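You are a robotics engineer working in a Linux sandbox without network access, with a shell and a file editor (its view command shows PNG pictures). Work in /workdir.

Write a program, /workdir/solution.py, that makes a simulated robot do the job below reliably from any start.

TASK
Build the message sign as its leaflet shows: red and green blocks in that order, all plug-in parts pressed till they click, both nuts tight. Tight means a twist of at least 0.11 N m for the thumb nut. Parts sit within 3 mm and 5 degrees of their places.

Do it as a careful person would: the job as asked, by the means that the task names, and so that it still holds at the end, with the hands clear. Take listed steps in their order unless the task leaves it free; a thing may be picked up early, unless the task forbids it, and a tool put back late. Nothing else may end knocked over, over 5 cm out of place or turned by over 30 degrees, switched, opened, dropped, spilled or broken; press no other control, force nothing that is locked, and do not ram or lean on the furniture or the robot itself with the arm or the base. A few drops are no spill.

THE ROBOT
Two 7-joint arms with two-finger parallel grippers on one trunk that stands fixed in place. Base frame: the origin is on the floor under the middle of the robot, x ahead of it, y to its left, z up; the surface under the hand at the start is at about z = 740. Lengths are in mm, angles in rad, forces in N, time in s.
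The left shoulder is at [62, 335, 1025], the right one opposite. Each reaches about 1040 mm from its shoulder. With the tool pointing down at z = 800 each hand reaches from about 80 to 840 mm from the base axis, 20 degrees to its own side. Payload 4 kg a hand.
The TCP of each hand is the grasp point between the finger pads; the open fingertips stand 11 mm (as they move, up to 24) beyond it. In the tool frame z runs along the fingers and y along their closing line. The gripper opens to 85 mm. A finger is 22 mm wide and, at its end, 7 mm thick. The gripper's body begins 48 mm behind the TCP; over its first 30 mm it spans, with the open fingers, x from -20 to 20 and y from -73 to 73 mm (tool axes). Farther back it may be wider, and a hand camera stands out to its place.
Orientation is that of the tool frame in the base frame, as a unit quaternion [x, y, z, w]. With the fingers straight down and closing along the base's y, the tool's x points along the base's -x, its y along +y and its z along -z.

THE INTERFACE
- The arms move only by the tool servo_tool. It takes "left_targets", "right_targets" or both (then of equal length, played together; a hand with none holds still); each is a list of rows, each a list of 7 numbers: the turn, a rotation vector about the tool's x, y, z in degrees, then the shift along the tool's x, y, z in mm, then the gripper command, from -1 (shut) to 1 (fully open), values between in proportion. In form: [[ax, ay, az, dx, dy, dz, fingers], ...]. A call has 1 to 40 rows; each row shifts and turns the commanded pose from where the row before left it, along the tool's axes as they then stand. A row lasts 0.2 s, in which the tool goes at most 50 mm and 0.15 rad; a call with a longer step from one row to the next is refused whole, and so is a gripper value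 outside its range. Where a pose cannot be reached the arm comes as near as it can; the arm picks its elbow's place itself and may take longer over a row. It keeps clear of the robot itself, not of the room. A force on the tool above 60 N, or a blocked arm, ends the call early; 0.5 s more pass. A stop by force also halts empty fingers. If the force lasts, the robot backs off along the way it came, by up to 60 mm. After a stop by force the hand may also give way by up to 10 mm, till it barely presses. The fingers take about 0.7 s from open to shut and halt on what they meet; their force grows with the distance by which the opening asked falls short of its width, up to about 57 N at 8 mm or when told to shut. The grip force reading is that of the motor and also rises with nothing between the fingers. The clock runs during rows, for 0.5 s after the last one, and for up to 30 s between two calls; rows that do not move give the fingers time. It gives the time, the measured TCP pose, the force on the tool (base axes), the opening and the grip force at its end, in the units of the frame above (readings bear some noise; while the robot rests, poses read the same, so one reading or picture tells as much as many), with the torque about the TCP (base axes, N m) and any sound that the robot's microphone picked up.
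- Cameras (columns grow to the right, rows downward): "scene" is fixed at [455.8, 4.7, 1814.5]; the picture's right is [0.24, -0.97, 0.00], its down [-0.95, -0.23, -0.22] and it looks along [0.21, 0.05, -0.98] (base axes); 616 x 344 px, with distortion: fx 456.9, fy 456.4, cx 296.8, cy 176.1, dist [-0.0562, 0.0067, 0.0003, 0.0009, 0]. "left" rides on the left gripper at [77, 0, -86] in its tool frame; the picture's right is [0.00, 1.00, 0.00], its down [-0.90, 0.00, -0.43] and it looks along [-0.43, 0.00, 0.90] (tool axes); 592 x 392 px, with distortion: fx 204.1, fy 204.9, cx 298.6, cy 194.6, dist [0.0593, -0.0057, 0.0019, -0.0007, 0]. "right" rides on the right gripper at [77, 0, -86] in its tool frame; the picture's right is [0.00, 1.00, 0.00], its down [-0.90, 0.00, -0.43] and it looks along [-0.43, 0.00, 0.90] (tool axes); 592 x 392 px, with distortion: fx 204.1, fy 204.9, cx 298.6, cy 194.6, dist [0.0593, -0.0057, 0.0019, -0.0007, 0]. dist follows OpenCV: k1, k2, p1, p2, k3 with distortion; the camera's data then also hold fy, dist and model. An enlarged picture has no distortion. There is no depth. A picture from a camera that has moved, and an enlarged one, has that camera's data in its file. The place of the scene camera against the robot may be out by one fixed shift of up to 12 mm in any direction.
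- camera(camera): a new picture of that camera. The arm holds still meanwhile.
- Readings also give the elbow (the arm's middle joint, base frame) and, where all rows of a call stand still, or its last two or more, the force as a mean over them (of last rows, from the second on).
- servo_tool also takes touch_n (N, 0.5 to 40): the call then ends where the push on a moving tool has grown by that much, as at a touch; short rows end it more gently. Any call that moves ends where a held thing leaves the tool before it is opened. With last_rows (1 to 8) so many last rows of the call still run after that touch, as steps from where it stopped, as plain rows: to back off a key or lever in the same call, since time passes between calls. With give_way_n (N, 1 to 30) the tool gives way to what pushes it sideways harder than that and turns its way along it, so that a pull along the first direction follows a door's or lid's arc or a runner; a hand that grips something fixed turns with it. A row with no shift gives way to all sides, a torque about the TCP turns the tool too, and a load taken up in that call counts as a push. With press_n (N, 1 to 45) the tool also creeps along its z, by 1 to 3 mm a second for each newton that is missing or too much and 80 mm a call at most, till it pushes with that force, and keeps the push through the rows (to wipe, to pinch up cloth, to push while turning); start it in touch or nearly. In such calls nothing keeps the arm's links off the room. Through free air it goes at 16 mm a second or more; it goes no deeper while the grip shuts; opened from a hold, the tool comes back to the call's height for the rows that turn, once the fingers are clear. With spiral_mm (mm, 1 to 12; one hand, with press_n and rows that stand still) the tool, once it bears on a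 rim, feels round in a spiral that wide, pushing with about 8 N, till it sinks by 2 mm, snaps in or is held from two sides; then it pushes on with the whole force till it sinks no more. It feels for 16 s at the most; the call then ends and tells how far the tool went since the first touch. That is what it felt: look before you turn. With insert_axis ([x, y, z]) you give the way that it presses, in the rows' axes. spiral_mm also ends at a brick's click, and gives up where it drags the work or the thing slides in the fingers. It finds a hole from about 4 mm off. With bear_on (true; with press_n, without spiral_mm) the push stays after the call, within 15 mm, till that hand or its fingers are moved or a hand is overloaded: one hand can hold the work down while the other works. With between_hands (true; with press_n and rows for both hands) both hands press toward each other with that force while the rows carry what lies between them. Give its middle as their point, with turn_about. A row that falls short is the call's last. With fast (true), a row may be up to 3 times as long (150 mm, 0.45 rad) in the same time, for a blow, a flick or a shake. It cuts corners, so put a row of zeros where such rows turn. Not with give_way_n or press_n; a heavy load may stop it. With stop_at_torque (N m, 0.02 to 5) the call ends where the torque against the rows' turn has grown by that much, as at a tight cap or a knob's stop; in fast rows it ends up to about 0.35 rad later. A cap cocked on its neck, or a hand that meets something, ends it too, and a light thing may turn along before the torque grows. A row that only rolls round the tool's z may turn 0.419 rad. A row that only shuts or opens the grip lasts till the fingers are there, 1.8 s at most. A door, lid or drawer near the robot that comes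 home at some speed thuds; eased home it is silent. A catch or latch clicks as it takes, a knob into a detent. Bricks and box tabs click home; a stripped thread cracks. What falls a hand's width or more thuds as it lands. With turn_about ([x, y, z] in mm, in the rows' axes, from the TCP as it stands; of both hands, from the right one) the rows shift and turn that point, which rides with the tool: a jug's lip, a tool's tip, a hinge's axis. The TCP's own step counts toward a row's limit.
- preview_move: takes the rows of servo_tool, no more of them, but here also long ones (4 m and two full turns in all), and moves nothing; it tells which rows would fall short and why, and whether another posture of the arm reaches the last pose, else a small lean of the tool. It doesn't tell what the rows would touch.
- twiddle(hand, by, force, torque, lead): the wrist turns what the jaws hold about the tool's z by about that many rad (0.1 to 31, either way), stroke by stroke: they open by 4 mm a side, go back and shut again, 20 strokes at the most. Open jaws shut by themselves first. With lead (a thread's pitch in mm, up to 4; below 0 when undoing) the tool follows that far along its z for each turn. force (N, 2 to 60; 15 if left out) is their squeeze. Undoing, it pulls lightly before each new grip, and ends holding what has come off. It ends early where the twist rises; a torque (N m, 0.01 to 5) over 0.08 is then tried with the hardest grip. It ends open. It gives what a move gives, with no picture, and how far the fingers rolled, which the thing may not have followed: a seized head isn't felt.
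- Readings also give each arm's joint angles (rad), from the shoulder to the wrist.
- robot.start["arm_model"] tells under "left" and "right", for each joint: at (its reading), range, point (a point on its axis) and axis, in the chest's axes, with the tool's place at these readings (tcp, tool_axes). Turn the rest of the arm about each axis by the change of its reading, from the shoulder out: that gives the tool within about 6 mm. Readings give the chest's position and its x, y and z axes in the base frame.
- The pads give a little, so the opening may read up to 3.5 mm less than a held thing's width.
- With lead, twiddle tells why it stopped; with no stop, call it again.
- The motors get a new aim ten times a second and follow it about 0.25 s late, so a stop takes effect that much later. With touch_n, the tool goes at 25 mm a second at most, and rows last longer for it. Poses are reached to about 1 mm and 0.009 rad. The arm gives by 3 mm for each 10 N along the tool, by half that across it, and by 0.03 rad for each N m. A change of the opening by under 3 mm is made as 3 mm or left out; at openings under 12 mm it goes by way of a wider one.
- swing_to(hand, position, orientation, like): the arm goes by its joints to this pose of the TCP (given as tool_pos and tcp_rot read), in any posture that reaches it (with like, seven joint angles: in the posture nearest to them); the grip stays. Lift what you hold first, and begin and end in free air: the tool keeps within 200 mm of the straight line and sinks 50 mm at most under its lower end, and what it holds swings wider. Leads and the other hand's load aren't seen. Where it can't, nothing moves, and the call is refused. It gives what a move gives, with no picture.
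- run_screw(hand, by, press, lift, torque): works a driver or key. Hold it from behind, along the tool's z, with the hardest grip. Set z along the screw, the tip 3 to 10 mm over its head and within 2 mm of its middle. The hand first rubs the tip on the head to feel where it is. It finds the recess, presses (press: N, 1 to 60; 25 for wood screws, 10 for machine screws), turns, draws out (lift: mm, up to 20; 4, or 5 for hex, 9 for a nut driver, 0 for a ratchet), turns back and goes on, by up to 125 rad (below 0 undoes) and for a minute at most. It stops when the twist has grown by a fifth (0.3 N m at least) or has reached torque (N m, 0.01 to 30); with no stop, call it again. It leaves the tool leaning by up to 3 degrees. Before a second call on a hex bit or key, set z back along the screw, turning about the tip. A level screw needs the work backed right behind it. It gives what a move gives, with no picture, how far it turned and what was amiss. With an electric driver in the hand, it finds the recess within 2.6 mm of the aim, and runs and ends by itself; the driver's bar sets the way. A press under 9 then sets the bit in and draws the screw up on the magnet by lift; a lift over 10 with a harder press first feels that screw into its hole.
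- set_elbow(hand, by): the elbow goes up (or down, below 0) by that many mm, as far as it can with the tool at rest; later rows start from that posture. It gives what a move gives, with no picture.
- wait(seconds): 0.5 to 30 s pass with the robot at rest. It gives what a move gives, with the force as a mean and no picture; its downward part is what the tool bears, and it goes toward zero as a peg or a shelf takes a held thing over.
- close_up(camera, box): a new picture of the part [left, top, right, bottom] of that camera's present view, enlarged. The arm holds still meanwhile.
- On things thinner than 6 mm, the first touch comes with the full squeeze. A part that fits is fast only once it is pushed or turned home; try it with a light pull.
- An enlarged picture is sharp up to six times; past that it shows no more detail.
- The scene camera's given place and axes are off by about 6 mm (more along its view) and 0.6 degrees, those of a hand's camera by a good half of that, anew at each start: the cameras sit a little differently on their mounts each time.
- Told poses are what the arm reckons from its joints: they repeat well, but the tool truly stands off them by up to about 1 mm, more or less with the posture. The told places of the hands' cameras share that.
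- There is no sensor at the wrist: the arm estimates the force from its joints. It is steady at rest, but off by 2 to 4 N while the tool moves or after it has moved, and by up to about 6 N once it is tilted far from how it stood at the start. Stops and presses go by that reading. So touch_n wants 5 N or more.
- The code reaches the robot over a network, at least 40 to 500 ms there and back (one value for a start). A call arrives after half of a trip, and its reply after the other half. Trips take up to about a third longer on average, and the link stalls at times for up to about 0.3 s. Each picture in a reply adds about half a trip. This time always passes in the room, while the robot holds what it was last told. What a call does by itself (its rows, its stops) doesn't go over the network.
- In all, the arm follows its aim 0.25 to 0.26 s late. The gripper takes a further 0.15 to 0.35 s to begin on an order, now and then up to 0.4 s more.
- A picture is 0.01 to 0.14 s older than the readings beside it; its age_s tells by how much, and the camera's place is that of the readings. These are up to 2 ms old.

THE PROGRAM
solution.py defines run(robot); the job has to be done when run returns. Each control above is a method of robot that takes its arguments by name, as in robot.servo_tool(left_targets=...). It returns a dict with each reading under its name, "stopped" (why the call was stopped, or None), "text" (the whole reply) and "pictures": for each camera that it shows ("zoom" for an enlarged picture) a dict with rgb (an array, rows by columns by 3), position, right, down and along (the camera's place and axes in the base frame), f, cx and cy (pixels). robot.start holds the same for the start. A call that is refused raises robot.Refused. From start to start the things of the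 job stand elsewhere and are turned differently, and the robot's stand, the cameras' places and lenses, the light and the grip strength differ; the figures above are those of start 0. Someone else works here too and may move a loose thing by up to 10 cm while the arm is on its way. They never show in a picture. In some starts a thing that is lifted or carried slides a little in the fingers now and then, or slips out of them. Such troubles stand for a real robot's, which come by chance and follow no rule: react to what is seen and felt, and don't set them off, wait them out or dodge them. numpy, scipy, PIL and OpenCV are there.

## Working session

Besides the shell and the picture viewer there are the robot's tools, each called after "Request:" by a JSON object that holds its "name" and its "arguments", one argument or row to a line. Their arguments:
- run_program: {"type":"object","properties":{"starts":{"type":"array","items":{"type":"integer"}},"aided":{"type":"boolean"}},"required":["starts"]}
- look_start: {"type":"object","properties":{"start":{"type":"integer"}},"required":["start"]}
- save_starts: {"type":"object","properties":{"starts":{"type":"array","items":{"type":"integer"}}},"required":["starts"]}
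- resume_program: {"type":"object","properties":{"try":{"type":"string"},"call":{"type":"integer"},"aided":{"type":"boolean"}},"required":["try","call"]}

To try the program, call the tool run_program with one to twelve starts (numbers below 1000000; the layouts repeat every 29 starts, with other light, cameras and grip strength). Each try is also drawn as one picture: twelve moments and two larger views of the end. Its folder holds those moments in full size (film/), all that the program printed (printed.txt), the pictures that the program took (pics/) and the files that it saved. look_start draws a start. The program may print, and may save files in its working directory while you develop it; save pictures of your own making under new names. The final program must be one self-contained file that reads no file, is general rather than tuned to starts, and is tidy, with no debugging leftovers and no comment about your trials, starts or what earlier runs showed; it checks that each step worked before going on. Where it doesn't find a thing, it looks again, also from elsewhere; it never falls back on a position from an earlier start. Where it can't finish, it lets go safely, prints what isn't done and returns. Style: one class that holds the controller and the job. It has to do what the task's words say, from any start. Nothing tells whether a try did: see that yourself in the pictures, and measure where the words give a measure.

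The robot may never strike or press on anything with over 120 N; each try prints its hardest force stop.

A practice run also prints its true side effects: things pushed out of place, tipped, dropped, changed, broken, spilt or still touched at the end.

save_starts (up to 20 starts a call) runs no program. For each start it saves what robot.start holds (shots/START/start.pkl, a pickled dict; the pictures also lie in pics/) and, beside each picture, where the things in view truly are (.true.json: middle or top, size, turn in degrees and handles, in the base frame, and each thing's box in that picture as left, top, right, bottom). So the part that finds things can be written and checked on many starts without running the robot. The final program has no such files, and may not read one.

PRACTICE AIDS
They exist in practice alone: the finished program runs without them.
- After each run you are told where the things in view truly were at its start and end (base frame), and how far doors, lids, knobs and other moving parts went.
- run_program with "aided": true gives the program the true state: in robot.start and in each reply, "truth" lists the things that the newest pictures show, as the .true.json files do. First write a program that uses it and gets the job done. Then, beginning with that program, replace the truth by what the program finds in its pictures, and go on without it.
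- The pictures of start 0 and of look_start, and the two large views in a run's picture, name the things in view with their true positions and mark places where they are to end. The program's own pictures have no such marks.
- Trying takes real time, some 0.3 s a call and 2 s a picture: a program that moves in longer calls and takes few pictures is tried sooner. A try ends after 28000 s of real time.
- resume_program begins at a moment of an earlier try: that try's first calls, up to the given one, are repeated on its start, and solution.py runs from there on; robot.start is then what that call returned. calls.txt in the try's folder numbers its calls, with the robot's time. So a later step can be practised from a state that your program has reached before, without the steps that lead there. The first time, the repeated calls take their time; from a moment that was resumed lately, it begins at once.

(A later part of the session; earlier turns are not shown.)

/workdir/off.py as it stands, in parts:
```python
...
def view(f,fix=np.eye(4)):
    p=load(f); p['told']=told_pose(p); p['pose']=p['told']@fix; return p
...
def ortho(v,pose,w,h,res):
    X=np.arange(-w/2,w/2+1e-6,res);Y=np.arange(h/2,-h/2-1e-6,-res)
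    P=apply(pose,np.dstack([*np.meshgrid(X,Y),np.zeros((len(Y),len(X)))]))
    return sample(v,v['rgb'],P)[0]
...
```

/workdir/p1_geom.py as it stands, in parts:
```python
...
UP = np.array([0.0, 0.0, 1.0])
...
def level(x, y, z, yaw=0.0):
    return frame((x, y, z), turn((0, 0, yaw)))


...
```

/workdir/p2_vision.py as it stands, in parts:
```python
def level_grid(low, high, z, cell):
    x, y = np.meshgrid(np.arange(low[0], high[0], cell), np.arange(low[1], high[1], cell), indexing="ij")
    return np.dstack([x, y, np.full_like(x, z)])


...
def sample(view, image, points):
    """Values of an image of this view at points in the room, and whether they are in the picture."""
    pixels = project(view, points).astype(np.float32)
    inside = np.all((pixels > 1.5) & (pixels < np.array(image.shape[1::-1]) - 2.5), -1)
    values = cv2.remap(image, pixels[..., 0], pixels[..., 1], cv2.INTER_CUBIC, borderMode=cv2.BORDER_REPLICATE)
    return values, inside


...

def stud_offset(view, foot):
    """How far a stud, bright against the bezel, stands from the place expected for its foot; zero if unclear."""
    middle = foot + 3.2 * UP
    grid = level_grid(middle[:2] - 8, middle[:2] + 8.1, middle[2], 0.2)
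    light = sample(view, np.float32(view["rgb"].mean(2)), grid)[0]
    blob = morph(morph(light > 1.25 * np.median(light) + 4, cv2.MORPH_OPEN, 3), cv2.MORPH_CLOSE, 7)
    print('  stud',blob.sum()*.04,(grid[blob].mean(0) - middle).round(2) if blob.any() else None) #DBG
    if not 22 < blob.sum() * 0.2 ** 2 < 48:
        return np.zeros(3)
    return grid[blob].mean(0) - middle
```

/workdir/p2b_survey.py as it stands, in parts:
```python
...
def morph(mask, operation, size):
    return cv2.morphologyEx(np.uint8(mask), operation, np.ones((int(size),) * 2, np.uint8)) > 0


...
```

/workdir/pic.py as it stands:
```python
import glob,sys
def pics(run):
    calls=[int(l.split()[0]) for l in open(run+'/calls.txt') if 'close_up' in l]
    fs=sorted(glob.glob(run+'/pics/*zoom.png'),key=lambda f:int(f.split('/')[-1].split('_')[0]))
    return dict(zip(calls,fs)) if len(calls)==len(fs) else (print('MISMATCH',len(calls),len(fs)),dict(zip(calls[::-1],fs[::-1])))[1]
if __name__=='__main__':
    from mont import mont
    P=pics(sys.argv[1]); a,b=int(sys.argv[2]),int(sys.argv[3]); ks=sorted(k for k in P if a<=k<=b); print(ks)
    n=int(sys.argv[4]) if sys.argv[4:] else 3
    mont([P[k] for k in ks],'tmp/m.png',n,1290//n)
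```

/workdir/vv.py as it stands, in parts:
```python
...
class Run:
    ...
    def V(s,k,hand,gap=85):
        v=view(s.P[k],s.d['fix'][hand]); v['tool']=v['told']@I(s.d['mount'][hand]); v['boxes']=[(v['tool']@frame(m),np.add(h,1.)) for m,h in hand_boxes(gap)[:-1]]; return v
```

```bash
cd /workdir && cat p4_plan.py p5_see.py
```

```text
    def cloud(self, *without):
        """Points on top of all that stands on the table."""
        placed = [(thing.kind, thing.pose) for thing in self.things if thing not in without]
        placed += [(kind, self.seat(kind, x)) for kind, x in self.built]
        return np.vstack([self.unknown] + [apply(pose, TOPS[kind]) for kind, pose in placed])

    def seat(self, kind, x, turned=0.0):
        return self.sign @ level(x, 0, PARTS[kind]["seat"], turned)

    def merit(self, hand, pose, opening, cloud):
        """How well a pose suits a hand: above zero if it is in reach and clear of things."""
        if not self.reaches(hand, pose, 9):
            return -1.0
        room = clearance(cloud, pose, hand_boxes(opening)) - 1
        ease = min(self.slack(hand, pose), 50) / 25 + 1 - abs(self.winding(hand, pose)) / 155
        return min(room, 7) + ease if room > 0 else -1.0

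    def best_grasp(self, hand, pose, ways, cloud):
        """The best of some ways (the part's turn, the tool on it, the width to hold) to take a part, or None."""
        plans = [Grasp(self.merit(hand, pose @ spin(yaw) @ tool, width + spare, cloud) - cost - lean_of(tool) / 15,
                       hand, yaw, tool, width, width + spare)
                 for yaw, tool, width in ways for spare, cost in ((14, 0), (8, 0.5))]
        return max((plan for plan in plans if plan.merit > -1), key=lambda plan: plan.merit, default=None)

    def plan_direct(self, kind, pose, x, cloud):
        """The best grasp with which one hand can both take a part and fit it, and the part's turn in the sign."""
        part, tool, plans = PARTS[kind], grasp_of(kind), []
        for hand in HANDS:
            for turned in (0, 180) if kind != "nut" else range(0, 360, 30):
                fitting = self.seat(kind, x, turned) @ tool
                yaws = (0, 180) if part["period"] else range(0, 360, 15)
                if is_long(kind):
                    yaws = [turned + 180 * (kind != "board" and abs(wrap(yaw_of(pose) - yaw_of(self.sign))) > 90)]
                ease = self.merit(hand, fitting, part["width"] + 8, cloud if is_long(kind) else self.unknown)
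                if ease > 0 and self.reaches(hand, fitting, 20):
                    grasp = self.best_grasp(hand, pose, [(yaw, tool, part["width"]) for yaw in yaws], cloud)
                    plans += [(grasp.merit + ease, grasp, turned)] if grasp else []
        return max(plans, key=lambda plan: plan[0], default=None)

    def free_spots(self, cloud):
        """Places on the bare mat, the roomiest first."""
        spots = level_grid((420, -480), (720, 480), TABLE, 20).reshape(-1, 3)
        room = cKDTree(cloud[:, :2]).query(spots[:, :2])[0]
        order = np.argsort(np.linalg.norm(spots[:, :2] - (560, 0), axis=1) / 25 - np.minimum(room, 60))
        return spots[order][room[order] > 36]

    def plan_shift(self, thing, suits):
        """A grasp on a small part, leaning if need be, and a free place for it that suits."""
        kind, cloud = thing.kind, self.cloud(thing)
        length, width, _ = PARTS[kind]["size"]
        tips = 3.5 if kind == "card" else PARTS[kind]["tips"]
        ways = [(yaw, grasp_at(0, tips + 8 * np.sin(np.radians(lean)), across, lean), across)
                for yaw in range(0, 360, 90 if PARTS[kind]["period"] else 30) for lean in (0, 15, 25, 35, 45)
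                for across in [length if yaw % 180 else width]]
        grasps = filter(None, (self.best_grasp(hand, thing.pose, ways, cloud) for hand in HANDS))
        for grasp in sorted(grasps, key=lambda grasp: -grasp.merit):
            for spot in self.free_spots(cloud):
                for yaw in (0, 90, -90):
                    place = level(*spot, yaw)
                    if self.merit(grasp.hand, place @ grasp.tool, grasp.opening, cloud) > 6 \
                            and suits(place @ spin(-grasp.yaw), cloud):
                        return grasp, place
        return None

    def pulls(self, thing):
        """The shifts that bring a long part within reach of the hand on its side, shortest first."""
        hand = "left" if thing.pose[1, 3] > self.plate.pose[1, 3] else "right"
        tools = [thing.pose @ spin(end) @ grasp_of(thing.kind) for end in (0, 180)]
        shifts = sorted((np.array((x, y, 0)) for x in range(0, -160, -6) for y in range(-60, 61, 20)), key=np.linalg.norm)
        return [shift for shift in shifts if any(self.reaches(hand, shifted(tool, shift), 20) for tool in tools)]

    def plan_plate(self, cloud):
        """The nearest place for the plate where every seat is in easy reach and that leaves room to pull far parts
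        nearer: the grasp (None if it can stay), the place, and the space that it needs."""
        plate, tool = self.plate, grasp_of("plate")
        cloud = np.vstack([cloud] + [apply(thing.pose, TOPS[thing.kind]) + shift for thing in self.things
                                     if PARTS[thing.kind]["lies"] for shift in self.pulls(thing)[:1]])
        seats = ((STUD, HANDS), (19, HANDS), (-19, HANDS), (-STUD, HANDS), (70, ["left"]), (-70, ["right"]))

        def suits(pose, slack):
            return all(max(self.slack(hand, pose @ frame((x, 0, 35), DOWN)) for hand in hands) > slack for x, hands in seats)

        if suits(plate.pose, 30) and clearance(cloud, plate.pose, SWEEP["plate"]) > 10:
            return None, plate.pose, []
        shifts = sorted(((x, y) for x in range(0, -200, -10) for y in range(-120, 121, 15)), key=np.linalg.norm)
        for room, slack in ((24, 40), (12, 30)):
            for place in (level(*(plate.pose[:2, 3] + shift), TABLE, yaw) for shift in shifts for yaw in (90, 84, 96)):
                if suits(place, slack) and clearance(cloud, place, SWEEP["plate"]) > room:
                    for hand, end in (("left", 0), ("right", 180), ("left", 180), ("right", 0)):
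                        grasp = self.best_grasp(hand, plate.pose, [(end, tool, 58)], cloud)
                        if grasp and self.merit(hand, place @ spin(end) @ tool, grasp.opening, cloud) > 0:
                            return grasp, place, [(place, SWEEP["plate"]), (place @ spin(end) @ tool, hand_boxes(72))]
        return None

    def rail_grasps(self, rest):
        """Ways to hold a rest by the near end of a rail, which stands out from under the part on it."""
        near = rest.pose @ spin(-90 if np.sin(np.radians(yaw_of(rest.pose))) > 0 else 90)
        for lean in (15, 22, 30):
            tilt = np.radians(lean)
            for y in (-RAIL, RAIL):
                tool = level(0, y, 0) @ grasp_at(-28.5 - 11 * np.cos(tilt), 1.5 + 11 * np.sin(tilt), 10, lean)
                for hand in HANDS:
                    if self.reaches(hand, near @ tool):
                        yield hand, np.linalg.inv(rest.pose) @ near @ tool

    def plan_pull(self, thing, rest, cloud):
        """The shortest pull on a rest that lets a hand take its part: hand, grasp, shift and the space it needs."""
        for shift in self.pulls(thing):
            way = [shifted(rest.pose, share * shift) for share in np.linspace(0, 1, 6)]
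            if min(clearance(cloud, pose, SWEEP["rest"]) for pose in way[1:]) > 6 \
                    and self.plan_direct(thing.kind, shifted(thing.pose, shift), 0, cloud):
                for hand, tool in self.rail_grasps(rest):
                    space = [(pose @ tool, hand_boxes(24)) for pose in way]
                    if min(clearance(cloud, *step) for step in space) > 4:
                        return hand, tool, shift, space + [(pose, SWEEP["rest"]) for pose in way]
        return None

    def scan(self):
        """Views of the whole table from above; each scan is taken from a little elsewhere."""
        x, y = ((625, 0), (570, -60), (610, 50))[self.surveys % 3]
        self.surveys += 1
        views = []
        for hand, yaw, places in (("right", 90, (-450, -280, -110, 20)), ("left", -90, (380, 210, 40))):
            for place in places:
                self.travel(hand, tool_pose((x, place + y, 1000), yaw, leaning(0, 8)))
                views.append(dict(self.shoot(hand, box=(0.12, 0, 0.88, 0.77)), hand=hand))
        return views

    def take_stock(self, views, wanted):
        """Lists the wanted parts that the views show, and notes what else stands on the table."""
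        views = [dict(view, pose=view["told"] @ self.fix[view["hand"]]) for view in views]
        maps = table_maps(views)
        things = [thing for thing in self.things if thing in self.pulled or thing.kind == "rest" and "board" not in wanted]
        taken = footprint("plate", self.sign, 4) if self.built else np.zeros(GRID.shape[:2], bool)
        for kind in ("surround", "plate", "board", "bezel", "window"):
            pose = find_long(kind, views, taken) if kind in wanted else None
            if pose is not None:
                things.append(Thing(kind, pose))
                taken |= footprint(kind, pose, 4)
                if PARTS[kind]["lies"] and not self.nearest("rest", pose, things):
                    things.append(Thing("rest", shifted(pose, -14 * UP)))
        for kind in SMALL:
            likeness = maps[kind] * ~taken
            for place in self.doubtful:
                likeness[np.linalg.norm(GRID[..., :2] - place, axis=2) < 25] *= 0.5
            for place, _ in zip(peaks(likeness), range(wanted.count(kind))):
                things.append(Thing(kind, level(*place, TABLE)))
                if PARTS[kind]["period"]:
                    above = min(views, key=lambda view: np.linalg.norm(view["pose"][:2, 3] - place))
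                    things[-1].pose = search(OUTLINES[kind], [above], things[-1].pose, (14, 14), range(0, 180, 6), 1.0)[0]
                taken |= np.linalg.norm(GRID[..., :2] - place, axis=2) < SMALL[kind][0] + 4
        known = morph(taken, cv2.MORPH_DILATE, 11)
        for thing in things:
            known |= footprint(thing.kind, thing.pose, 14)
        self.things, self.unknown = things, unknown_things(maps, known)
        self.plate = next((thing for thing in things if thing.kind == "plate"), self.plate)
        print('stock',[(t.kind,*t.pose[:2,3].round().astype(int).tolist(),round(yaw_of(t.pose))) for t in things]) #DBG
        return maps

    @staticmethod
    def nearest(kind, pose, things):
        near = [thing for thing in things if thing.kind == kind and distance(thing.pose, pose) < 60]
        return min(near, key=lambda thing: distance(thing.pose, pose), default=None)

    def read_leaflet(self, maps):
        """The order of the blocks, read from the leaflet that stands behind the parts."""
        back = self.unknown[self.unknown[:, 2] > TABLE + 15]
        paper = back[at_cells(maps["paper"], back) > 0.5]
        middle = np.median(paper[:, 1]) if len(paper) else 0.0
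        foot = back[np.abs(back[:, 1] - middle) < 120, 0].min(initial=1000)
        for aside, span in ((-50, 340), (60, 300), (-140, 280), (0, 420)):
            hand = "left" if middle + aside > 0 else "right"
            point = np.array((foot + 40, middle + aside, TABLE + 45))
            self.travel(hand, self.viewpoint(hand, point, span, 180, 8, leaning(0, 55)))
            view = self.shoot(hand, box=(0.18, 0, 0.82, 0.62))
            order = read_strip(view, view["f"] / span)
            if order:
                return order
        raise Trouble("the leaflet could not be read")

    def is_free(self, hand, pose, cloud):
        return self.reaches(hand, pose) and clearance(cloud, pose, hand_boxes(85)) > 15

    def calibration_poses(self, hand, block):
        top, cloud = block.pose[:3, 3] + 14 * UP, self.cloud()
        ahead = self.outward(hand, top)
        poses = [self.viewpoint(hand, top, span, 180 + ahead + roll, tilt, leaning(ahead, lean))
                 for roll, span, tilt, lean in CALIBRATION]
        return [pose for pose in poses if self.is_free(hand, pose, cloud)]

    def calibrate(self, hand, block):
        """Finds how the camera sits on its hand from views of one block from all sides."""
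        part, views, marks, guess = PARTS[block.kind], [], [], block.pose
        dots = around((0, 0, 14), 17)
        for pose in self.calibration_poses(hand, block):
            self.travel(hand, pose)
            view = self.shoot(hand, around(guess[:3, 3] + 14 * UP, 38))
            rough, _ = search(part, [view], guess, (18, 18), np.arange(0, 90, 3), 0.5)
            rough = level(*rough[:3, 3], yaw_of(guess) + wrap(yaw_of(rough) - yaw_of(guess), 90))
            pose, agree, _ = fit(part, [view], rough, (3, 3, 3, 2, 2, 3), spans=(1.0, 0.6, 0.4))
            if agree > 0.7:
                guess = guess if views else level(*pose[:2, 3], TABLE, yaw_of(pose))
                views.append(view)
                marks.append(project(view, apply(pose, dots)))
        if len(views) < 6:
            print('calib few',len(views)) #DBG
            return False

        def misses(x):
            fix, place = frame(x[:3], turn(x[3:6])), level(x[6], x[7], TABLE, x[8])
            return np.concatenate([(project(dict(view, pose=view["told"] @ fix), apply(place, dots)) - mark).ravel()
                                   * distance(view["told"], place) / view["f"]
                                   for view, mark in zip(views, marks)] + [x[:3] / 30, x[3:6] / 4])

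        best = least_squares(misses, [0] * 6 + [*guess[:2, 3], yaw_of(guess)], loss="soft_l1", f_scale=0.3)
        print('calib',hand,len(views),best.x.round(2),np.abs(best.fun).max().round(2),best.fun.std().round(2)) #DBG
        if np.percentile(np.abs(best.fun), 90) > 0.8:
            return False
        self.fix[hand] = frame(best.x[:3], turn(best.x[3:6]))
        return True

    def viewpoints(self, kind, pose):
        """Free poses from which a part shows well, each from another side. A block is seen across a corner."""
        top, cloud, options = pose[:3, 3] + PARTS[kind]["size"][2] * UP, self.cloud(), []
        block = kind in ("red", "green")
        for hand in HANDS:
            ahead = self.outward(hand, top)
            for lean, roll, tilt in product((0, 15, 30, 45), range(-120, 121, 15), (15, 34) if block else (15,)):
                tool = self.viewpoint(hand, top, 270 if is_long(kind) else 185, 180 + ahead + roll, tilt, leaning(ahead, lean))
                eye = (tool @ self.mount[hand])[:3, 3] - top
                side = np.degrees(np.arctan2(eye[1], eye[0]))
                slant = np.degrees(np.arccos(eye[2] / np.linalg.norm(eye)))
                cost = abs(slant - (36 if block else 12)) + lean / 8 + abs(roll) / 30 + distance(tool, self.aim[hand]) / 60
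                if block:
                    cost += abs(wrap(side - yaw_of(pose) - 45, 90))
                if is_long(kind):
                    cost += abs(wrap(180 + ahead + roll - yaw_of(pose) - 90, 180)) / 2
                options.append((cost, side, hand, tool))
        used = []
        for _, side, hand, tool in sorted(options, key=lambda option: option[0]):
            if len(used) < 3 and all(abs(wrap(side - other)) > 50 for other in used) and self.is_free(hand, tool, cloud):
                used.append(side)
                yield hand, tool

    def inspect(self, thing):
        """Looks closely at a part where it was last seen, and corrects its pose."""
        kind = thing.kind
        for hand, tool in self.viewpoints(kind, thing.pose):
            self.travel(hand, tool, 85)
            view = self.shoot(hand, apply(thing.pose, corners(kind, 32)))
            pose, shows = locate(kind, view, thing.pose, 24, 6 if is_long(kind) else PARTS[kind]["period"] / 2)
            if shows > SHOWS:
                thing.pose = pose
                if kind == "board" and locate(kind, view, pose @ spin(180), 3, 0)[1] > shows + 0.03:
                    thing.pose = pose @ spin(180)
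                if kind not in ("red", "green"):
                    return
                labelled = by_label(view, pose)
                if labelled is not None:
                    thing.pose = labelled
                    return
        self.doubtful.append(thing.pose[:2, 3])
        raise Trouble(f"the {NAMES[kind]} is not where it was seen")

    def sign_model(self):
        """The edges that the sign shows as it now stands."""
        kinds = [kind for kind, _ in self.built]
        top = next((kind for kind in ("bezel", "surround", "board") if kind in kinds), "plate")
        part = PARTS[top]
        edges = edges_in((1, 0, -1), outline(0, 0, 24, 344, 58, 24)) if top == "surround" else part["edges"]
        edges = edges + part["seat"] * np.eye(9)[2]
        for kind, x in self.built:
            if top == "board" and not is_long(kind):
                own = PARTS[kind]["edges"][::7] + (x, 0, PARTS[kind]["seat"], *[0] * 6)
                edges = np.vstack([edges[np.abs(edges[:, 0] - x) > PARTS[kind]["size"][0] / 2], own])
        return dict(part, edges=edges, size=(*part["size"][:2], part["seat"] + part["size"][2]))

    def refit_sign(self, view):
        """Corrects the sign's pose from a view, and tells whether it was there."""
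        boxes = [body(kind, shifted(self.seat(kind, x), -UP)) for kind, x in self.built if not is_long(kind)]
        guess = level(*self.sign[:2, 3], TABLE, yaw_of(self.sign))
        sign, agree, left = fit(self.sign_model(), [dict(view, boxes=view["boxes"] + boxes)], guess,
                                (2, 2, 0.3, 0.1, 0.1, 0.3))
        print('  sign',round(agree,2),sign[:3,3].round(2),round(yaw_of(sign),2),left[:3].round(2)) #DBG
        if agree > 0.5:
            self.sign = sign
        return agree > 0.5

    def find_sign(self, hand):
        """Looks for the sign all round the place where it was."""
        kind = "surround" if ("surround", 0) in self.built else "plate"
        outer = dict(PARTS[kind], edges=PARTS[kind]["edges"][:len(outline(0, 0, 0, 344, 58))])
        last = level(*self.sign[:2, 3], TABLE, yaw_of(self.sign))
        for aside in (0, 60, -60):
            spot = self.viewpoint(hand, last[:3, 3] + (0, aside, 0), 330, 180, 0, leaning(0, 15))
            self.travel(hand, self.raised(hand, spot, 0))
            view = self.shoot(hand, apply(last, corners("plate", 130)))
            pose, shows = locate(kind, view, shifted(last, UP * PARTS[kind]["seat"]), 115, 20, outer)
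            self.sign = level(*pose[:2, 3], TABLE, yaw_of(pose))
            if shows > 0.3 and self.refit_sign(view):
                return
        self.sign = last
        raise Trouble("the sign is not where it was")

    def note_hold(self, hand):
        """Measures how a part sits in the fingers while it still lies on the table, where its height is known."""
        kind, guess = self.held[hand].kind, self.measured(hand) @ self.hold[hand]
        view = self.shoot(hand, apply(guess, corners(kind, 12)))
        guess = view["tool"] @ self.hold[hand]
        pose, agree, _ = fit(PARTS[kind], [view], guess, (1.5, 0.5, 0.1, 0.2, 0.2, 0.5 if PARTS[kind]["period"] else 0.01))
        ch=np.linalg.inv(guess) @ pose; print('  taken',round(agree,2),ch[:3,3].round(2),turn_of(ch[:3,:3]).round(2)) #DBG
        if agree > 0.4:
            self.hold[hand] = np.linalg.inv(view["tool"]) @ pose
        self.taken = self.hold[hand]

    def sight(self, hand, x):
        """Measures in one picture how far the part has slid in the fingers and where the sign stands."""
        kind = self.held[hand].kind
        part, pose = PARTS[kind], self.measured(hand) @ self.hold[hand]
        goal = corners("plate", 8) if is_long(kind) else around((x, 0, 18), 60)
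        view = self.shoot(hand, np.vstack([apply(pose, corners(kind, 12)), apply(self.sign, goal)]))
        doubt = (1, 0.5, 1, 0.5, 1, 0.4) if is_long(kind) else (0.2, 0.3, 2, 0.5, 0.7, 0.5 if part["period"] else 0.01)
        guess = view["tool"] @ self.taken
        fits = [(slid, *fit(part, [view], shifted(guess, -slid * UP), doubt)) for slid in (0, 3, 6, 9)]
        _, pose, agree, _ = max(fits, key=lambda found: found[2] - found[0] / 100)
        ch=np.linalg.inv(guess) @ pose; print('  held',round(agree,2),ch[:3,3].round(2),turn_of(ch[:3,:3]).round(2),[round(f[2],2) for f in fits]) #DBG
        if agree < 0.4:
            raise Trouble(f"the {NAMES[kind]} has shifted in the fingers")
        self.hold[hand] = np.linalg.inv(view["tool"]) @ pose
        return self.refit_sign(dict(view, boxes=view["boxes"] + [body(kind, pose)]))

    def check(self, hand, kind, x):
        """Makes sure in a picture that a part sits in its place."""
        yaw = 180 if is_long(kind) else yaw_and_lean(self.aim[hand])[0]
        for attempt, (span, tilt) in enumerate(((170, 25), (200, 10), (150, 32))):
            if attempt == 2:
                self.find_sign(hand)
            seat = self.seat(kind, x)
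            spot = self.viewpoint(hand, seat[:3, 3], span + 80 * is_long(kind), yaw, tilt, leaning(0, 15 * is_long(kind)))
            self.travel(hand, self.raised(hand, spot, 0), 85)
            view = self.shoot(hand, apply(seat, corners(kind, 30)))
            pose, agree, _ = fit(PARTS[kind], [view], seat, (2, 2, 2, 1, 1, 2), spans=(3, 2, 1, 0.5))
            miss = np.linalg.inv(seat) @ pose
            print('  CHECK',kind,round(agree,2),miss[:3,3].round(2),turn_of(miss[:3,:3]).round(2)) #DBG
            if agree > 0.5 and np.linalg.norm(miss[:3, 3]) < 3:
                return
        raise Trouble(f"the {NAMES[kind]} does not show in its place")
```

```bash
cd /workdir && cat p6_job.py
```

```text
    def pick(self, thing, grasp):
        """Takes a part up, after a last look at it from the hand."""
        kind, hand, tool = thing.kind, grasp.hand, spin(grasp.yaw) @ grasp.tool
        hover = thing.pose @ tool @ frame((0, 0, -130 if is_long(kind) else -65))
        self.travel(hand, self.raised(hand, hover, 0), grasp.opening)
        pose, shows = locate(kind, self.shoot(hand, apply(thing.pose, corners(kind, 20))), thing.pose, 8, 3)
        if shows < SHOWS:
            raise Trouble(f"the {NAMES[kind]} is no longer there")
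        thing.pose, goal = pose, pose @ tool
        self.move(hand, self.raised(hand, goal, goal[2, 3] + 22))
        self.move(hand, goal, step=5, touch_n=10)
        actual = np.linalg.inv(pose @ spin(grasp.yaw)) @ self.measured(hand)
        print('pick',kind,hand,round(grasp.merit,1),round(lean_of(tool)),(actual-grasp.tool)[:3,3].round(1),self.now['stopped']) #DBG
        if distance(actual, grasp.tool) > 3 or not -4.5 < self.grip(hand, 0) - grasp.width < 2:
            self.let_go(hand, grasp.opening)
            raise Trouble(f"the fingers missed the {NAMES[kind]}")
        self.things.remove(thing)
        self.held[hand], self.gap = thing, self.now[hand + "_finger_gap"]
        self.hold[hand] = np.linalg.inv(frame(actual[:3, 3] * (1, 0, 1), grasp.tool[:3, :3]))
        self.note_hold(hand)
        self.move(hand, self.raised(hand, goal, goal[2, 3] + 22), step=12)

    def carry(self, hand, pose):
        """Takes the held part to a pose, and makes sure that it is still held."""
        self.travel(hand, pose @ np.linalg.inv(self.hold[hand]))
        if abs(self.now[hand + "_finger_gap"] - self.gap) > 3:
            raise Trouble(f"the {NAMES[self.held[hand].kind]} slipped")

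    def let_go(self, hand, opening):
        self.grip(hand, opening)
        self.held.pop(hand, None)
        self.rise(hand, self.aim[hand][2, 3] + 30)

    def put_down(self, hand, place):
        thing = self.held[hand]
        self.carry(hand, shifted(place, 22 * UP))
        self.move(hand, shifted(place, -6 * UP) @ np.linalg.inv(self.hold[hand]), step=3, touch_n=5)
        self.move(hand, shifted(self.aim[hand], UP))
        thing.pose = place
        self.things.append(thing)
        self.let_go(hand, self.gap + 10)

    def shift(self, thing, suits):
        """Sets a small part down at a place that suits."""
        self.inspect(thing)
        plan = self.plan_shift(thing, suits)
        if not plan:
            raise Trouble(f"the {NAMES[thing.kind]} cannot be taken where it lies")
        grasp, place = plan
        self.pick(thing, grasp)
        self.put_down(grasp.hand, place)
        thing.pose = place @ spin(-grasp.yaw)

    def with_room(self, planner, *without):
        """The planner's plan, for which small parts are moved out of its way if there is none without that."""
        small = [thing for thing in self.things if thing.kind in SMALL and thing not in without]
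        plan = planner(self.cloud(*without))
        if not plan:
            plan = planner(self.cloud(*without, *small))
            if not plan:
                raise Trouble("there is no room to work")

            def room(kind, pose):
                return min([clearance(apply(pose, TOPS[kind]), *step) for step in plan[-1]], default=30)

            for thing in small:
                if room(thing.kind, thing.pose) < 8:
                    self.shift(thing, lambda pose, _: room(thing.kind, pose) > 25)
        return plan

    def drag(self, rest, hand, tool, goal):
        """Slides a rest over the table to a pose by the end of a rail."""
        self.travel(hand, rest.pose @ tool @ frame((0, 0, -110)), 24)
        view = self.shoot(hand, apply(rest.pose, corners("rest", 25)))
        view["boxes"] += [body(thing.kind, thing.pose) for thing in self.things if PARTS[thing.kind]["lies"]]
        pose, shows = locate("rest", view, rest.pose, 14, 6)
        if shows < 0.3:
            raise Trouble("the rest is no longer there")
        rest.pose = pose
        self.move(hand, pose @ tool @ frame((0, 0, -25)))
        arrived = self.move(hand, pose @ tool, step=4, touch_n=8)
        print('drag',hand,arrived,(self.measured(hand)-pose@tool)[:3,3].round(1)) #DBG
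        gripped = distance(self.measured(hand), pose @ tool) < 3 and 5 < self.grip(hand, 0) < 13
        if gripped:
            self.move(hand, goal @ tool, step=4, touch_n=15)
            print('   ',self.now['stopped'],self.now[hand+'_finger_gap'],self.now[hand+'_ft_force']) #DBG
            moved = self.measured(hand) @ np.linalg.inv(tool)
            rest.pose = level(*moved[:2, 3], TABLE, yaw_of(moved))
        self.grip(hand, 24)
        self.move(hand, self.aim[hand] @ frame((0, 0, -30)))
        if not gripped:
            raise Trouble("the fingers missed the rest")

    def pull_nearer(self, thing):
        rest = self.nearest("rest", thing.pose, self.things)
        if not rest:
            raise Trouble(f"the {NAMES[thing.kind]} is out of reach")
        hand, tool, shift, _ = self.with_room(lambda cloud: self.plan_pull(thing, rest, cloud), thing, rest)
        self.pulled.setdefault(rest, (hand, tool, rest.pose))
        on_rest = np.linalg.inv(rest.pose) @ thing.pose
        self.drag(rest, hand, tool, shifted(rest.pose, shift))
        thing.pose = rest.pose @ on_rest

    def push_back(self):
        for rest, (hand, tool, home) in list(self.pulled.items()):
            if distance(rest.pose, home) > 25:
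                self.drag(rest, hand, tool, home)
            del self.pulled[rest]

    def fetch(self, kind, x):
        """Takes up a part for a seat, having brought it nearer if need be. Returns the hand and the part's turn."""

        def plan(thing):
            return self.plan_direct(kind, thing.pose, x, self.cloud(thing))

        def rank(thing):
            return (plan(thing) or [0])[0] - abs(thing.pose[1, 3] - self.seat(kind, x)[1, 3]) / 100

        for _ in range(4):
            thing = max((thing for thing in self.things if thing.kind == kind), key=rank, default=None)
            if not thing:
                raise Trouble(f"no {NAMES[kind]} is in sight")
            if is_long(kind) or plan(thing):
                self.inspect(thing)
            if plan(thing):
                _, grasp, turned = plan(thing)
                self.pick(thing, grasp)
                return grasp.hand, turned
            if is_long(kind):
                self.pull_nearer(thing)
            else:
                self.shift(thing, lambda pose, cloud: self.plan_direct(kind, pose, x, cloud))
        raise Trouble(f"the {NAMES[kind]} cannot be brought within reach")

    def lower(self, hand, x, turned):
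        """Lines the held part up over its seat and lowers it into its opening. A small part that stops on the rim
        shows by its height how far the picture misjudged it along the camera's line of sight."""
        kind = self.held[hand].kind
        rim, (low, high) = PARTS[kind]["rim"], PARTS[kind]["entered"]
        hover = (-20, 0, 42) if kind != "nut" else (-30, 0, 25)
        if is_long(kind):
            hover = (0, 78 * np.sign(np.sin(np.radians(yaw_of(self.sign) + turned))), STUD_TOP - PARTS[kind]["seat"] + 12)

        def tool(height):
            return shifted(self.seat(kind, x, turned), height * UP) @ np.linalg.inv(self.hold[hand])

        felt = False
        for _ in range(6):
            if not felt:
                self.carry(hand, self.seat(kind, x, turned) @ frame(hover))
                if not self.sight(hand, x):
                    self.find_sign(hand)
                    continue
            start = STUD_TOP - PARTS[kind]["seat"] + 2 if is_long(kind) else rim + 6
            self.move(hand, tool(max(start + 14, hover[2] - 18)))
            self.settle(hand, tool(start))
            self.move(hand, tool(low + 1 if is_long(kind) else -1), step=3, touch_n=6)
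            height = self.measured(hand)[2, 3] - tool(0)[2, 3]
            print('lower',kind,hand,round(height,2),(self.measured(hand)-tool(0))[:2,3].round(2),bool(self.now['stopped']),'snap' in self.heard) #DBG
            if low < height < high or is_long(kind) and height < high or "snap" in self.heard:
                return
            self.move(hand, tool(start + 10), step=10)
            felt = not felt and not is_long(kind) and abs(height - rim) > 0.5
            if felt:
                ray = apply(self.hold[hand], 10 * UP) - self.mount[hand][:3, 3]
                self.hold[hand] = shifted(self.hold[hand], ray / ray[2] * (height - rim))
        raise Trouble(f"the {NAMES[kind]} does not go in")

    def lay_plate(self):
        if self.plate not in self.things:
            raise Trouble("no back plate is in sight")
        self.inspect(self.plate)
        grasp, place, _ = self.with_room(self.plan_plate, self.plate)
        if grasp:
            self.pick(self.plate, grasp)
            self.put_down(grasp.hand, place @ spin(grasp.yaw))
            self.plate.pose = place
            self.inspect(self.plate)
        self.things.remove(self.plate)
        self.sign = self.plate.pose

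    def press_home(self, hand):
        """Presses the held part harder and harder till it clicks, then eases off. Tells whether it clicked."""
        clicked = "snap" in self.heard
        for force in (20, 32, 45, None, None):
            if clicked:
                break
            if force:
                self.move(hand, rest=6, press_n=force)
            else:
                self.move(hand, shifted(self.aim[hand], -2.5 * UP), rest=3)
            clicked = "snap" in self.heard
            print('  press',force,clicked,self.now[hand+'_ft_force'][2],end=';') #DBG
        self.move(hand, rest=6, press_n=2)
        return clicked or "snap" in self.heard

    def tighten(self, hand):
        """Turns the held nut down till the twist has risen to a safe margin above tight. Tells whether it has."""
        for _ in range(5):
            self.now = self.robot.twiddle(hand=hand, by=31, lead=PITCH, torque=TWIST)
            self.aim[hand] = self.measured(hand)
            self.touched.update(HANDS)
            print('  tw',self.measured(hand)[:3,3],self.now[hand+'_ft_force'],notes(self.now['text'])[1:]) #DBG
            if "torque asked for" in self.now["text"]:
                return True
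        return False

    def install(self, kind, x):
        """Fits a part: a long one over the studs, a nut on its stud, and any other into the board."""
        hand, turned = self.fetch(kind, x)
        self.lower(hand, x, turned)
        if kind == "nut":
            if not self.tighten(hand):
                raise Trouble("the thumb nut does not get tight")
        elif not is_long(kind) and not self.press_home(hand):
            self.move(hand, shifted(self.aim[hand], 20 * UP), step=4)
            raise Trouble(f"the {NAMES[kind]} does not click")
        self.let_go(hand, PARTS[kind]["width"] + 10)
        self.check(hand, kind, x)

    def recover(self, wanted):
        """Empties the hands and looks over the table again."""
        for hand in list(self.held):
            if abs(self.now[hand + "_finger_gap"] - self.gap) > 8:
                self.let_go(hand, 85)
                continue
            cloud, kind = self.cloud(), self.held[hand].kind
            if is_long(kind):
                places = [self.held[hand].pose @ spin(end) for end in (0, 180)]
                places.sort(key=lambda place: angle(place, self.measured(hand) @ self.hold[hand]))
            else:
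                places = [level(*spot, yaw) for spot in self.free_spots(cloud) for yaw in (0, 90, -90)]
            self.put_down(hand, next(place for place in places if is_long(kind)
                                     or self.merit(hand, place @ np.linalg.inv(self.hold[hand]), 60, cloud) > 0))
        if wanted:
            self.take_stock(self.scan(), wanted)

    def prepare(self):
        """Surveys the table, reads the leaflet and calibrates both cameras. Returns the steps of the build."""
        for hand in ("right", "left"):
            self.park(hand)
        views = self.scan()
        order = self.read_leaflet(self.take_stock(views, [*NAMES]))
        print("Blocks from left to right:", ", ".join(order))
        steps = [("plate", 0), ("board", 0), *zip(order, SLOTS), ("buzzer", END_SLOT), ("card", -END_SLOT),
                 ("surround", 0), ("window", 0), ("bezel", 0), ("nut", STUD), ("nut", -STUD)]
        wanted = [kind for kind, _ in steps]
        self.take_stock(views, wanted)
        for hand in ("right", "left"):
            blocks = [thing for thing in self.things if thing.kind in ("red", "green")]
            blocks.sort(key=lambda block: -len(self.calibration_poses(hand, block)) + abs(self.slack(hand, block.pose @ grasp_of("red")) - 170) / 500)
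            if not any(self.calibrate(hand, block) for block in blocks[:4]):
                raise Trouble(f"the {hand} camera could not be calibrated")
        self.take_stock(views, wanted)
        return steps

    def step(self, kind, x):
        self.push_back()
        if kind == "plate":
            self.lay_plate()
        else:
            self.install(kind, x)
        self.built.append((kind, x))

    def run(self):
        left = []
        try:
            left = self.prepare()
            while left:
                self.snapshot(left) #DBG
                for attempt in range(5):
                    try:
                        self.step(*left[0])
                        break
                    except Trouble as trouble:
                        if attempt == 4:
                            raise
                        print(f"Looking again: {trouble}.")
                        self.recover([kind for kind, _ in left])
                left.pop(0)
            print("The sign is built.")
        except Trouble as trouble:
            print(f"Stopped: {trouble}. Not done: {', '.join(NAMES[kind] for kind, _ in left) or 'the whole sign'}.")
            self.recover([])
        for hand in HANDS:
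            self.park(hand)

    def snapshot(self, left): #DBG
        import pickle; print('== step',left[0][0],round(left[0][1]),'t',round(self.now['clock']),'call',self.robot.count) #DBG
        pickle.dump(({k:v for k,v in self.__dict__.items() if k not in('prepare','robot','now','things','plate','pulled','held')},[(t.kind,t.pose,self.pulled.get(t)) for t in self.things],self.plate.pose,left),open(f'state_{self.robot.count}.pkl','wb')) #DBG


class Counted: #DBG
    def __init__(s,r): s.r=r; s.count=0 #DBG
    def __getattr__(s,k): #DBG
        v=getattr(s.r,k) #DBG
        if k in('start','Refused'): return v #DBG
        def f(**a): s.count+=1; return v(**a) #DBG
        return f #DBG
def run(robot):
    np.set_printoptions(suppress=True,precision=2,linewidth=170); robot=Counted(robot) #DBG
    if RESUME: return resume(robot) #DBG
    Job(robot).run()
RESUME=None #DBG
def resume(robot): #DBG
    import pickle,base64; d,things,plate,left=pickle.loads(base64.b64decode(RESUME)); j=Job.__new__(Job); j.__dict__.update(d); j.robot=robot; j.now=robot.start; j.held={}; j.pulled={} #DBG
    j.things=[Thing(k,p) for k,p,_ in things]; j.pulled={t:q[2] for t,q in zip(j.things,things) if q[2]}; j.plate=next((t for t in j.things if t.kind=='plate'),Thing('plate',plate)) #DBG
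    j.prepare=lambda: left; j.run() #DBG
```

```bash
cd /workdir && ls runs | tail -8 && sed -n '/== step nut/,$p' runs/025_start2/printed.txt | cut -c1-330 | head -60; echo ------; sed -n '/== step nut/,$p' runs/025_start1/printed.txt | cut -c1-330 | head -40; cat vv.py
```

```text
019_start6
020_start6
021_start6
022_start6
023_start6
024_start6
025_start1
025_start2
== step nut 158 t 854 call 648
  locate nut 0.84 0.72 [ 544.1 -132.3  739.9] -0.0
  locate nut 0.84 0.83 [ 544.4 -133.1  739.9] -0.0
pick nut left 10.0 0 [-0.1  0.3 -0. ] None
  taken 0.9 [-0.99 -0.12 -0.02] [ 0.01  0.   -0.  ]
  held 0.71 [-0.01 -0.03 -0.08] [0.01 0.01 0.  ] [0.71, 0.71, 0.0, 0.0]
  sign 0.76 [644.8    0.2  739.97] 89.63 [0.14 0.31 0.27]
lower nut left 8.16 [ 0.61 -0.28] True False
  held 0.73 [-0.02 -0.05  0.04] [0.01 0.   0.  ] [0.73, 0.73, 0.0, 0.0]
  sign 0.74 [644.57   0.21 739.96] 89.62 [0.15 0.31 0.27]
   settle [-0.52 -0.61  0.1 ] [ 0.25 -0.06 -0.11]
   settle [ 0.48 -0.81  0.5 ] [ 0.11 -0.14 -0.36]
lower nut left 7.4 [-0.32  0.09] True False
   settle [0.67 0.06 0.2 ] [ 0.   -0.11 -0.11]
lower nut left 5.4 [-0.73 -0.14] True False
  tw [646.3 156.  813.7] [-0.7, 0.5, -0.9] ['fingers rolled: 2.967', 'strokes: 2', 'stopped: the grip shut on nothing']
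  tw [646.3 156.  813.7] [-0.7, 0.2, -1.0] ['fingers rolled: 0.0', 'strokes: 0', 'stopped: the jaws are shut, and hold nothing']
  tw [646.3 156.  813.7] [-1.0, 0.3, -0.9] ['fingers rolled: 0.0', 'strokes: 0', 'stopped: the jaws are shut, and hold nothing']
  tw [646.3 156.  813.7] [-0.8, 0.5, -1.1] ['fingers rolled: 0.0', 'strokes: 0', 'stopped: the jaws are shut, and hold nothing']
  tw [646.3 156.  813.7] [-0.9, 0.2, -0.9] ['fingers rolled: 0.0', 'strokes: 0', 'stopped: the jaws are shut, and hold nothing']
Looking again: the thumb nut does not get tight.
stock [('rest', 464, 204, 84), ('rest', 732, -201, 88), ('rest', 726, 174, 90), ('nut', 632, -266, 0), ('nut', 688, 192, 0)]
  locate nut 0.86 0.48 [689.3 191.8 740. ] -0.0
  locate nut 0.88 0.77 [689.6 191.4 740.2] -0.0
pick nut left 3.8 0 [-0.2  0.3  0.3] None
  taken 0.55 [-2.37 -0.11  0.01] [-0.   -0.01 -0.  ]
  held 0.88 [0.   0.05 0.01] [-0.01 -0.01 -0.  ] [0.88, 0.86, 0.0, 0.19]
  sign 0.76 [644.67   0.53 739.96] 89.6 [0.14 0.32 0.27]
lower nut left 6.39 [-0.36  0.11] True False
  tw [647.3 156.1 812.2] [-0.3, 0.4, 0.3] ['fingers rolled: 2.967', 'strokes: 2', 'stopped: the grip shut on nothing']
  tw [647.3 156.1 812.2] [-0.7, 0.6, 0.0] ['fingers rolled: 0.0', 'strokes: 0', 'stopped: the jaws are shut, and hold nothing']
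  tw [647.3 156.1 812.2] [-0.4, 0.4, -0.1] ['fingers rolled: 0.0', 'strokes: 0', 'stopped: the jaws are shut, and hold nothing']
  tw [647.3 156.1 812.2] [-0.7, 0.4, -0.1] ['fingers rolled: 0.0', 'strokes: 0', 'stopped: the jaws are shut, and hold nothing']
  tw [647.3 156.1 812.2] [-0.5, 0.5, -0.2] ['fingers rolled: 0.0', 'strokes: 0', 'stopped: the jaws are shut, and hold nothing']
Looking again: the thumb nut does not get tight.
stock [('rest', 464, 204, 84), ('rest', 732, -201, 88), ('rest', 726, 174, 90), ('nut', 632, -266, 0), ('nut', 804, -614, 0)]
  locate nut 0.87 0.7 [ 630.8 -266.9  739.9] -0.0
  locate nut 0.83 0.81 [ 630.6 -266.5  740. ] -0.0
pick nut right 10.0 0 [-0.2 -0.2 -0.2] None
  taken 0.86 [ 0.02 -0.3  -0.01] [0.02 0.01 0.  ]
  locate nut 0.84 0.84 [540.5   0.1 739.9] -0.0
  locate nut 0.84 0.83 [541.   -0.6 739.9] -0.0
pick nut left 10.0 0 [ 0.3 -0.2 -0.3] None
  taken 0.8 [-1.23 -0.28 -0.02] [ 0.02  0.   -0.  ]
  held 0.67 [-0.01  0.01 -0.03] [-0.01  0.01 -0.  ] [0.67, 0.66, 0.0, 0.0]
  sign 0.78 [644.58   0.3  739.95] 89.61 [0.14 0.3  0.27]
   settle [-0.4  -0.18 -0.26] [0.19 0.19 0.23]
lower nut left 4.74 [-0.5   0.02] True False
  tw [645.7 158.3 811.3] [0.9, -1.4, -0.2] ['fingers rolled: 15.533', 'strokes: 6']
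  tw [645.5 158.7 809.7] [-0.5, 0.2, 0.6] ['fingers rolled: 15.708', 'strokes: 6']
  tw [645.7 158.4 809.1] [-0.6, 0.7, -0.9] ['fingers rolled: 6.493', 'strokes: 5', 'stopped: the twist at the wrist rose to the torque asked for']
  CHECK nut 0.92 [ 0.12  0.19 -0.89] [ 0.1  -0.06  0.  ]
== step nut -158 t 1306 call 813
SHORT right  [ -8.73 -11.27   7.25] 1.8100507964794492 54.825456684247 ['stops so far: 1, the hardest at 60 N']
  locate nut 0.11 0.0 [ 818.5 -591.   740. ] 0.0
  locate nut 0.06 0.0 [ 827.5 -636.   740. ] 0.0
  locate nut 0.12 0.0 [ 780. -626.  740.] 0.0
Looking again: the thumb nut is not where it was seen.
stock [('rest', 464, 204, 84), ('rest', 732, -201, 88), ('rest', 726, 174, 90)]
Looking again: no thumb nut is in sight.
------
== step nut 158 t 769 call 431
  locate nut 0.8 0.73 [ 494.1 -372.4  739.9] 0.0
  locate nut 0.82 0.62 [ 494.1 -372.6  739.8] 0.0
pick nut right 10.0 0 [ 0.1  0.3 -0.1] None
  taken 0.77 [ 0.42 -0.2  -0.03] [0.01 0.01 0.  ]
  locate nut 0.82 0.73 [499.6   0.7 739.9] -0.0
  locate nut 0.83 0.72 [499.8   0.3 739.8] -0.0
pick nut left 10.0 0 [ 0.2 -0.   0.3] None
  taken 0.77 [-0.01 -0.12 -0.03] [ 0.    0.01 -0.  ]
  held 0.58 [-0.   -0.04 -0.12] [ 0.01  0.02 -0.  ] [0.58, 0.58, 0.0, 0.0]
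  sign 0.78 [592.24  -9.   739.92] 91.34 [0.15 0.36 0.29]
lower nut left 4.79 [-0.23 -0.42] True False
  tw [588.7 148.3 812. ] [-2.2, 1.0, -2.2] ['strokes: 6']
  tw [588.3 148.9 810.3] [0.0, 0.4, -1.1] ['strokes: 6']
  tw [588.  149.1 809.8] [-1.0, 1.4, -0.5] ['strokes: 5', 'stopped: the twist at the wrist rose to the torque asked for']
  CHECK nut 0.86 [-0.09  0.27 -0.93] [-0.01 -0.15 -0.  ]
== step nut -158 t 1031 call 479
  locate nut 0.8 0.64 [ 643.9 -463.2  739.9] -0.0
  locate nut 0.81 0.73 [ 643.7 -463.2  739.9] 0.0
pick nut right 10.0 0 [-0.3  0.4 -0.1] None
  taken 0.77 [ 0.7  -0.09 -0.03] [-0.    0.01 -0.  ]
  held 0.5 [-0.    0.03 -0.08] [-0.01  0.02  0.  ] [0.5, 0.5, 0.0, 0.0]
  sign 0.71 [591.74  -8.65 739.92] 91.3 [0.15 0.41 0.28]
lower nut right 4.93 [ 0.45 -0.11] True False
  tw [ 595.1 -167.6  811.9] [0.3, 3.1, -0.9] ['strokes: 6']
  tw [ 594.8 -167.5  811.6] [0.2, 1.9, -0.2] ['strokes: 6']
  tw [ 595.1 -167.4  811.1] [0.3, 2.1, 0.2] ['strokes: 4', 'stopped: the twist at the wrist rose to the torque asked for']
  CHECK nut 0.91 [-0.25  0.52 -1.13] [ 0.16 -0.23 -0.  ]
The sign is built.
import sys,pickle; sys.path.insert(0,'/workdir')
exec(open('/workdir/off.py').read())
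from pic import pics
I=np.linalg.inv
class Run:
    def __init__(s,r):
        s.r='runs/'+r; s.P=pics(s.r); s.d=pickle.load(open(sorted(glob.glob(s.r+'/state_*.pkl'))[0],'rb'))[0]
    def ks(s,a,b): return [k for k in sorted(s.P) if a<=k<=b]
    def V(s,k,hand,gap=85):
        v=view(s.P[k],s.d['fix'][hand]); v['tool']=v['told']@I(s.d['mount'][hand]); v['boxes']=[(v['tool']@frame(m),np.add(h,1.)) for m,h in hand_boxes(gap)[:-1]]; return v
```

```bash
cd /workdir && ls -t tmp | head -5; cat off.py; cat pic.py; grep -n "close_up" runs/025_start2/calls.txt | awk -F: '$1>640' | cut -c1-160 | head -40; grep -n "close_up" runs/025_start1/calls.txt | awk -F: '$1>430' | cut -c1-160 | head -20
```

```text
m.png
a.py
cd2.py
cd.py
c28.png
exec(open('/workdir/p1_geom.py').read()+open('/workdir/p2_vision.py').read()+open('/workdir/p2b_survey.py').read())
import glob,json,time
from dev import load,grid as gridim,edges as edges1d
from mont import mont
np.set_printoptions(suppress=True,precision=2,linewidth=170)
def view(f,fix=np.eye(4)):
    p=load(f); p['told']=told_pose(p); p['pose']=p['told']@fix; return p
def show(p): return np.r_[p[:3,3],yaw_and_lean(p@frame((0,0,0),DOWN))[0],yaw_and_lean(p@frame((0,0,0),DOWN))[1]]
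def draw(v,part,pose):
    im=np.ascontiguousarray(v['rgb'][:,:,::-1]).copy()
    l,n=silhouette(v,part["edges"],pose)
    for x,y in project(v,apply(pose,l)):
        if 0<=x<im.shape[1]-1 and 0<=y<im.shape[0]-1: im[int(round(y)),int(round(x))]=(255,0,255)
    return im
def ortho(v,pose,w,h,res):
    X=np.arange(-w/2,w/2+1e-6,res);Y=np.arange(h/2,-h/2-1e-6,-res)
    P=apply(pose,np.dstack([*np.meshgrid(X,Y),np.zeros((len(Y),len(X)))]))
    return sample(v,v['rgb'],P)[0]
import pickle
def boxed(v,hand,fix=np.eye(4),gap=85):
    st=pickle.load(open('/workdir/shots/0/start.pkl','rb'))
    mount=np.linalg.inv(frame(st[hand+'_tool_pos'],Rotation.from_quat(st[hand+'_tcp_rot']).as_matrix()))@told_pose(st['pictures'][hand])
    v['tool']=v['told']@np.linalg.inv(mount); v['pose']=v['told']@fix
    v['boxes']=[(v['tool']@frame(m),np.add(h,1.)) for m,h in hand_boxes(gap)[:-1]]; return v
import glob,sys
def pics(run):
    calls=[int(l.split()[0]) for l in open(run+'/calls.txt') if 'close_up' in l]
    fs=sorted(glob.glob(run+'/pics/*zoom.png'),key=lambda f:int(f.split('/')[-1].split('_')[0]))
    return dict(zip(calls,fs)) if len(calls)==len(fs) else (print('MISMATCH',len(calls),len(fs)),dict(zip(calls[::-1],fs[::-1])))[1]
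if __name__=='__main__':
    from mont import mont
    P=pics(sys.argv[1]); a,b=int(sys.argv[2]),int(sys.argv[3]); ks=sorted(k for k in P if a<=k<=b); print(ks)
    n=int(sys.argv[4]) if sys.argv[4:] else 3
    mont([P[k] for k in ks],'tmp/m.png',n,1290//n)
648:648 853.9 s close_up
650:650 859.2 s close_up
656:656 872.6 s close_up
660:660 876.5 s close_up
665:665 881.6 s close_up
674:674 889.0 s close_up
700:700 942.6 s close_up
702:702 944.1 s close_up
704:704 945.6 s close_up
706:706 946.9 s close_up
711:711 954.2 s close_up
713:713 955.7 s close_up
715:715 957.2 s close_up
717:717 967.5 s close_up
720:720 974.2 s close_up
724:724 978.2 s close_up
729:729 982.8 s close_up
745:745 1028.0 s close_up
747:747 1029.5 s close_up
749:749 1031.0 s close_up
751:751 1032.3 s close_up
756:756 1040.7 s close_up
758:758 1043.0 s close_up
760:760 1044.6 s close_up
762:762 1054.4 s close_up
768:768 1069.5 s close_up
772:772 1073.7 s close_up
784:784 1091.5 s close_up
791:791 1106.5 s close_up
795:795 1110.5 s close_up
800:800 1115.0 s close_up
813:813 1306.6 s close_up
819:819 1318.7 s close_up
821:821 1321.8 s close_up
824:824 1325.2 s close_up
827:827 1329.1 s close_up
829:829 1330.6 s close_up
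831:831 1332.1 s close_up
833:833 1333.3 s close_up
837:837 1339.9 s close_up
431:431 769.7 s close_up
433:433 774.0 s close_up
436:436 780.1 s close_up
440:440 785.5 s close_up
452:452 808.0 s close_up
459:459 827.4 s close_up
463:463 832.9 s close_up
468:468 838.9 s close_up
479:479 1031.6 s close_up
485:485 1046.7 s close_up
488:488 1051.9 s close_up
492:492 1057.3 s close_up
497:497 1064.1 s close_up
508:508 1248.8 s close_up
```

```bash
cd /workdir && python3 - <<'EOF'
import re
s=open('p2_vision.py').read()
i=s.index('\n\n\n\ndef stud_offset')
s=s[:i]+'''


def stud_offset(view, foot):
    """How far a stud, bright against the bezel, stands from the place expected for its foot; zero if unclear."""
    middle = foot + 3.2 * UP
    grid = level_grid(middle[:2] - 9, middle[:2] + 9.1, middle[2], 0.2)
    light = np.uint8(np.clip(sample(view, np.float32(view["rgb"].mean(2)), grid)[0], 0, 255))
    bright = morph(morph(light > 1.25 * cv2.medianBlur(light, 61) + 4, cv2.MORPH_OPEN, 3), cv2.MORPH_CLOSE, 7)
    labels = cv2.connectedComponents(np.uint8(bright))[1]
    blob = bright & (labels == labels[len(labels) // 2, len(labels) // 2])
    print('  stud',blob.sum()*.04,(grid[blob].mean(0) - middle).round(2) if blob.any() else None) #DBG
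    if not 22 < blob.sum() * 0.2 ** 2 < 45:
        return np.zeros(3)
    return grid[blob].mean(0) - middle
'''
open('p2_vision.py','w').write(s)
EOF
cat > tmp/a.py <<'EOF'
exec(open('/workdir/vv.py').read())
ims=[]
for r,k,hand,x,sign in [('025_start2',665,'left',158,(644.8,0.2,89.63)),('025_start2',674,'left',158,(644.57,0.21,89.62)),('025_start2',729,'left',158,(644.67,0.53,89.6)),('025_start2',800,'left',158,(644.58,0.3,89.61)),('025_start1',468,'left',158,(592.24,-9,91.34)),('025_start1',497,'right',-158,(591.74,-8.65,91.3))]:
    R=Run(r); v=R.V(k,hand,21)
    foot=(level(sign[0],sign[1],740,sign[2])@level(x,0,40))[:3,3]
    stud_offset(v,foot)
    ims.append(cv2.resize(ortho(v,level(*(foot+3.2*UP)),18,18,0.2),None,fx=2,fy=2))
cv2.imwrite('tmp/m.png',np.hstack(ims)[:,:,::-1])
EOF
python3 tmp/a.py
```

```text
  stud 38.32 [-0.59  0.02 -0.  ]
  stud 38.6 [-0.56  0.07 -0.  ]
  stud 38.56 [-0.6  -0.08 -0.  ]
  stud 38.800000000000004 [-0.48 -0.06 -0.  ]
  stud 36.4 [-0.13  0.02 -0.  ]
  stud 38.76 [-0.43 -0.53 -0.  ]
```

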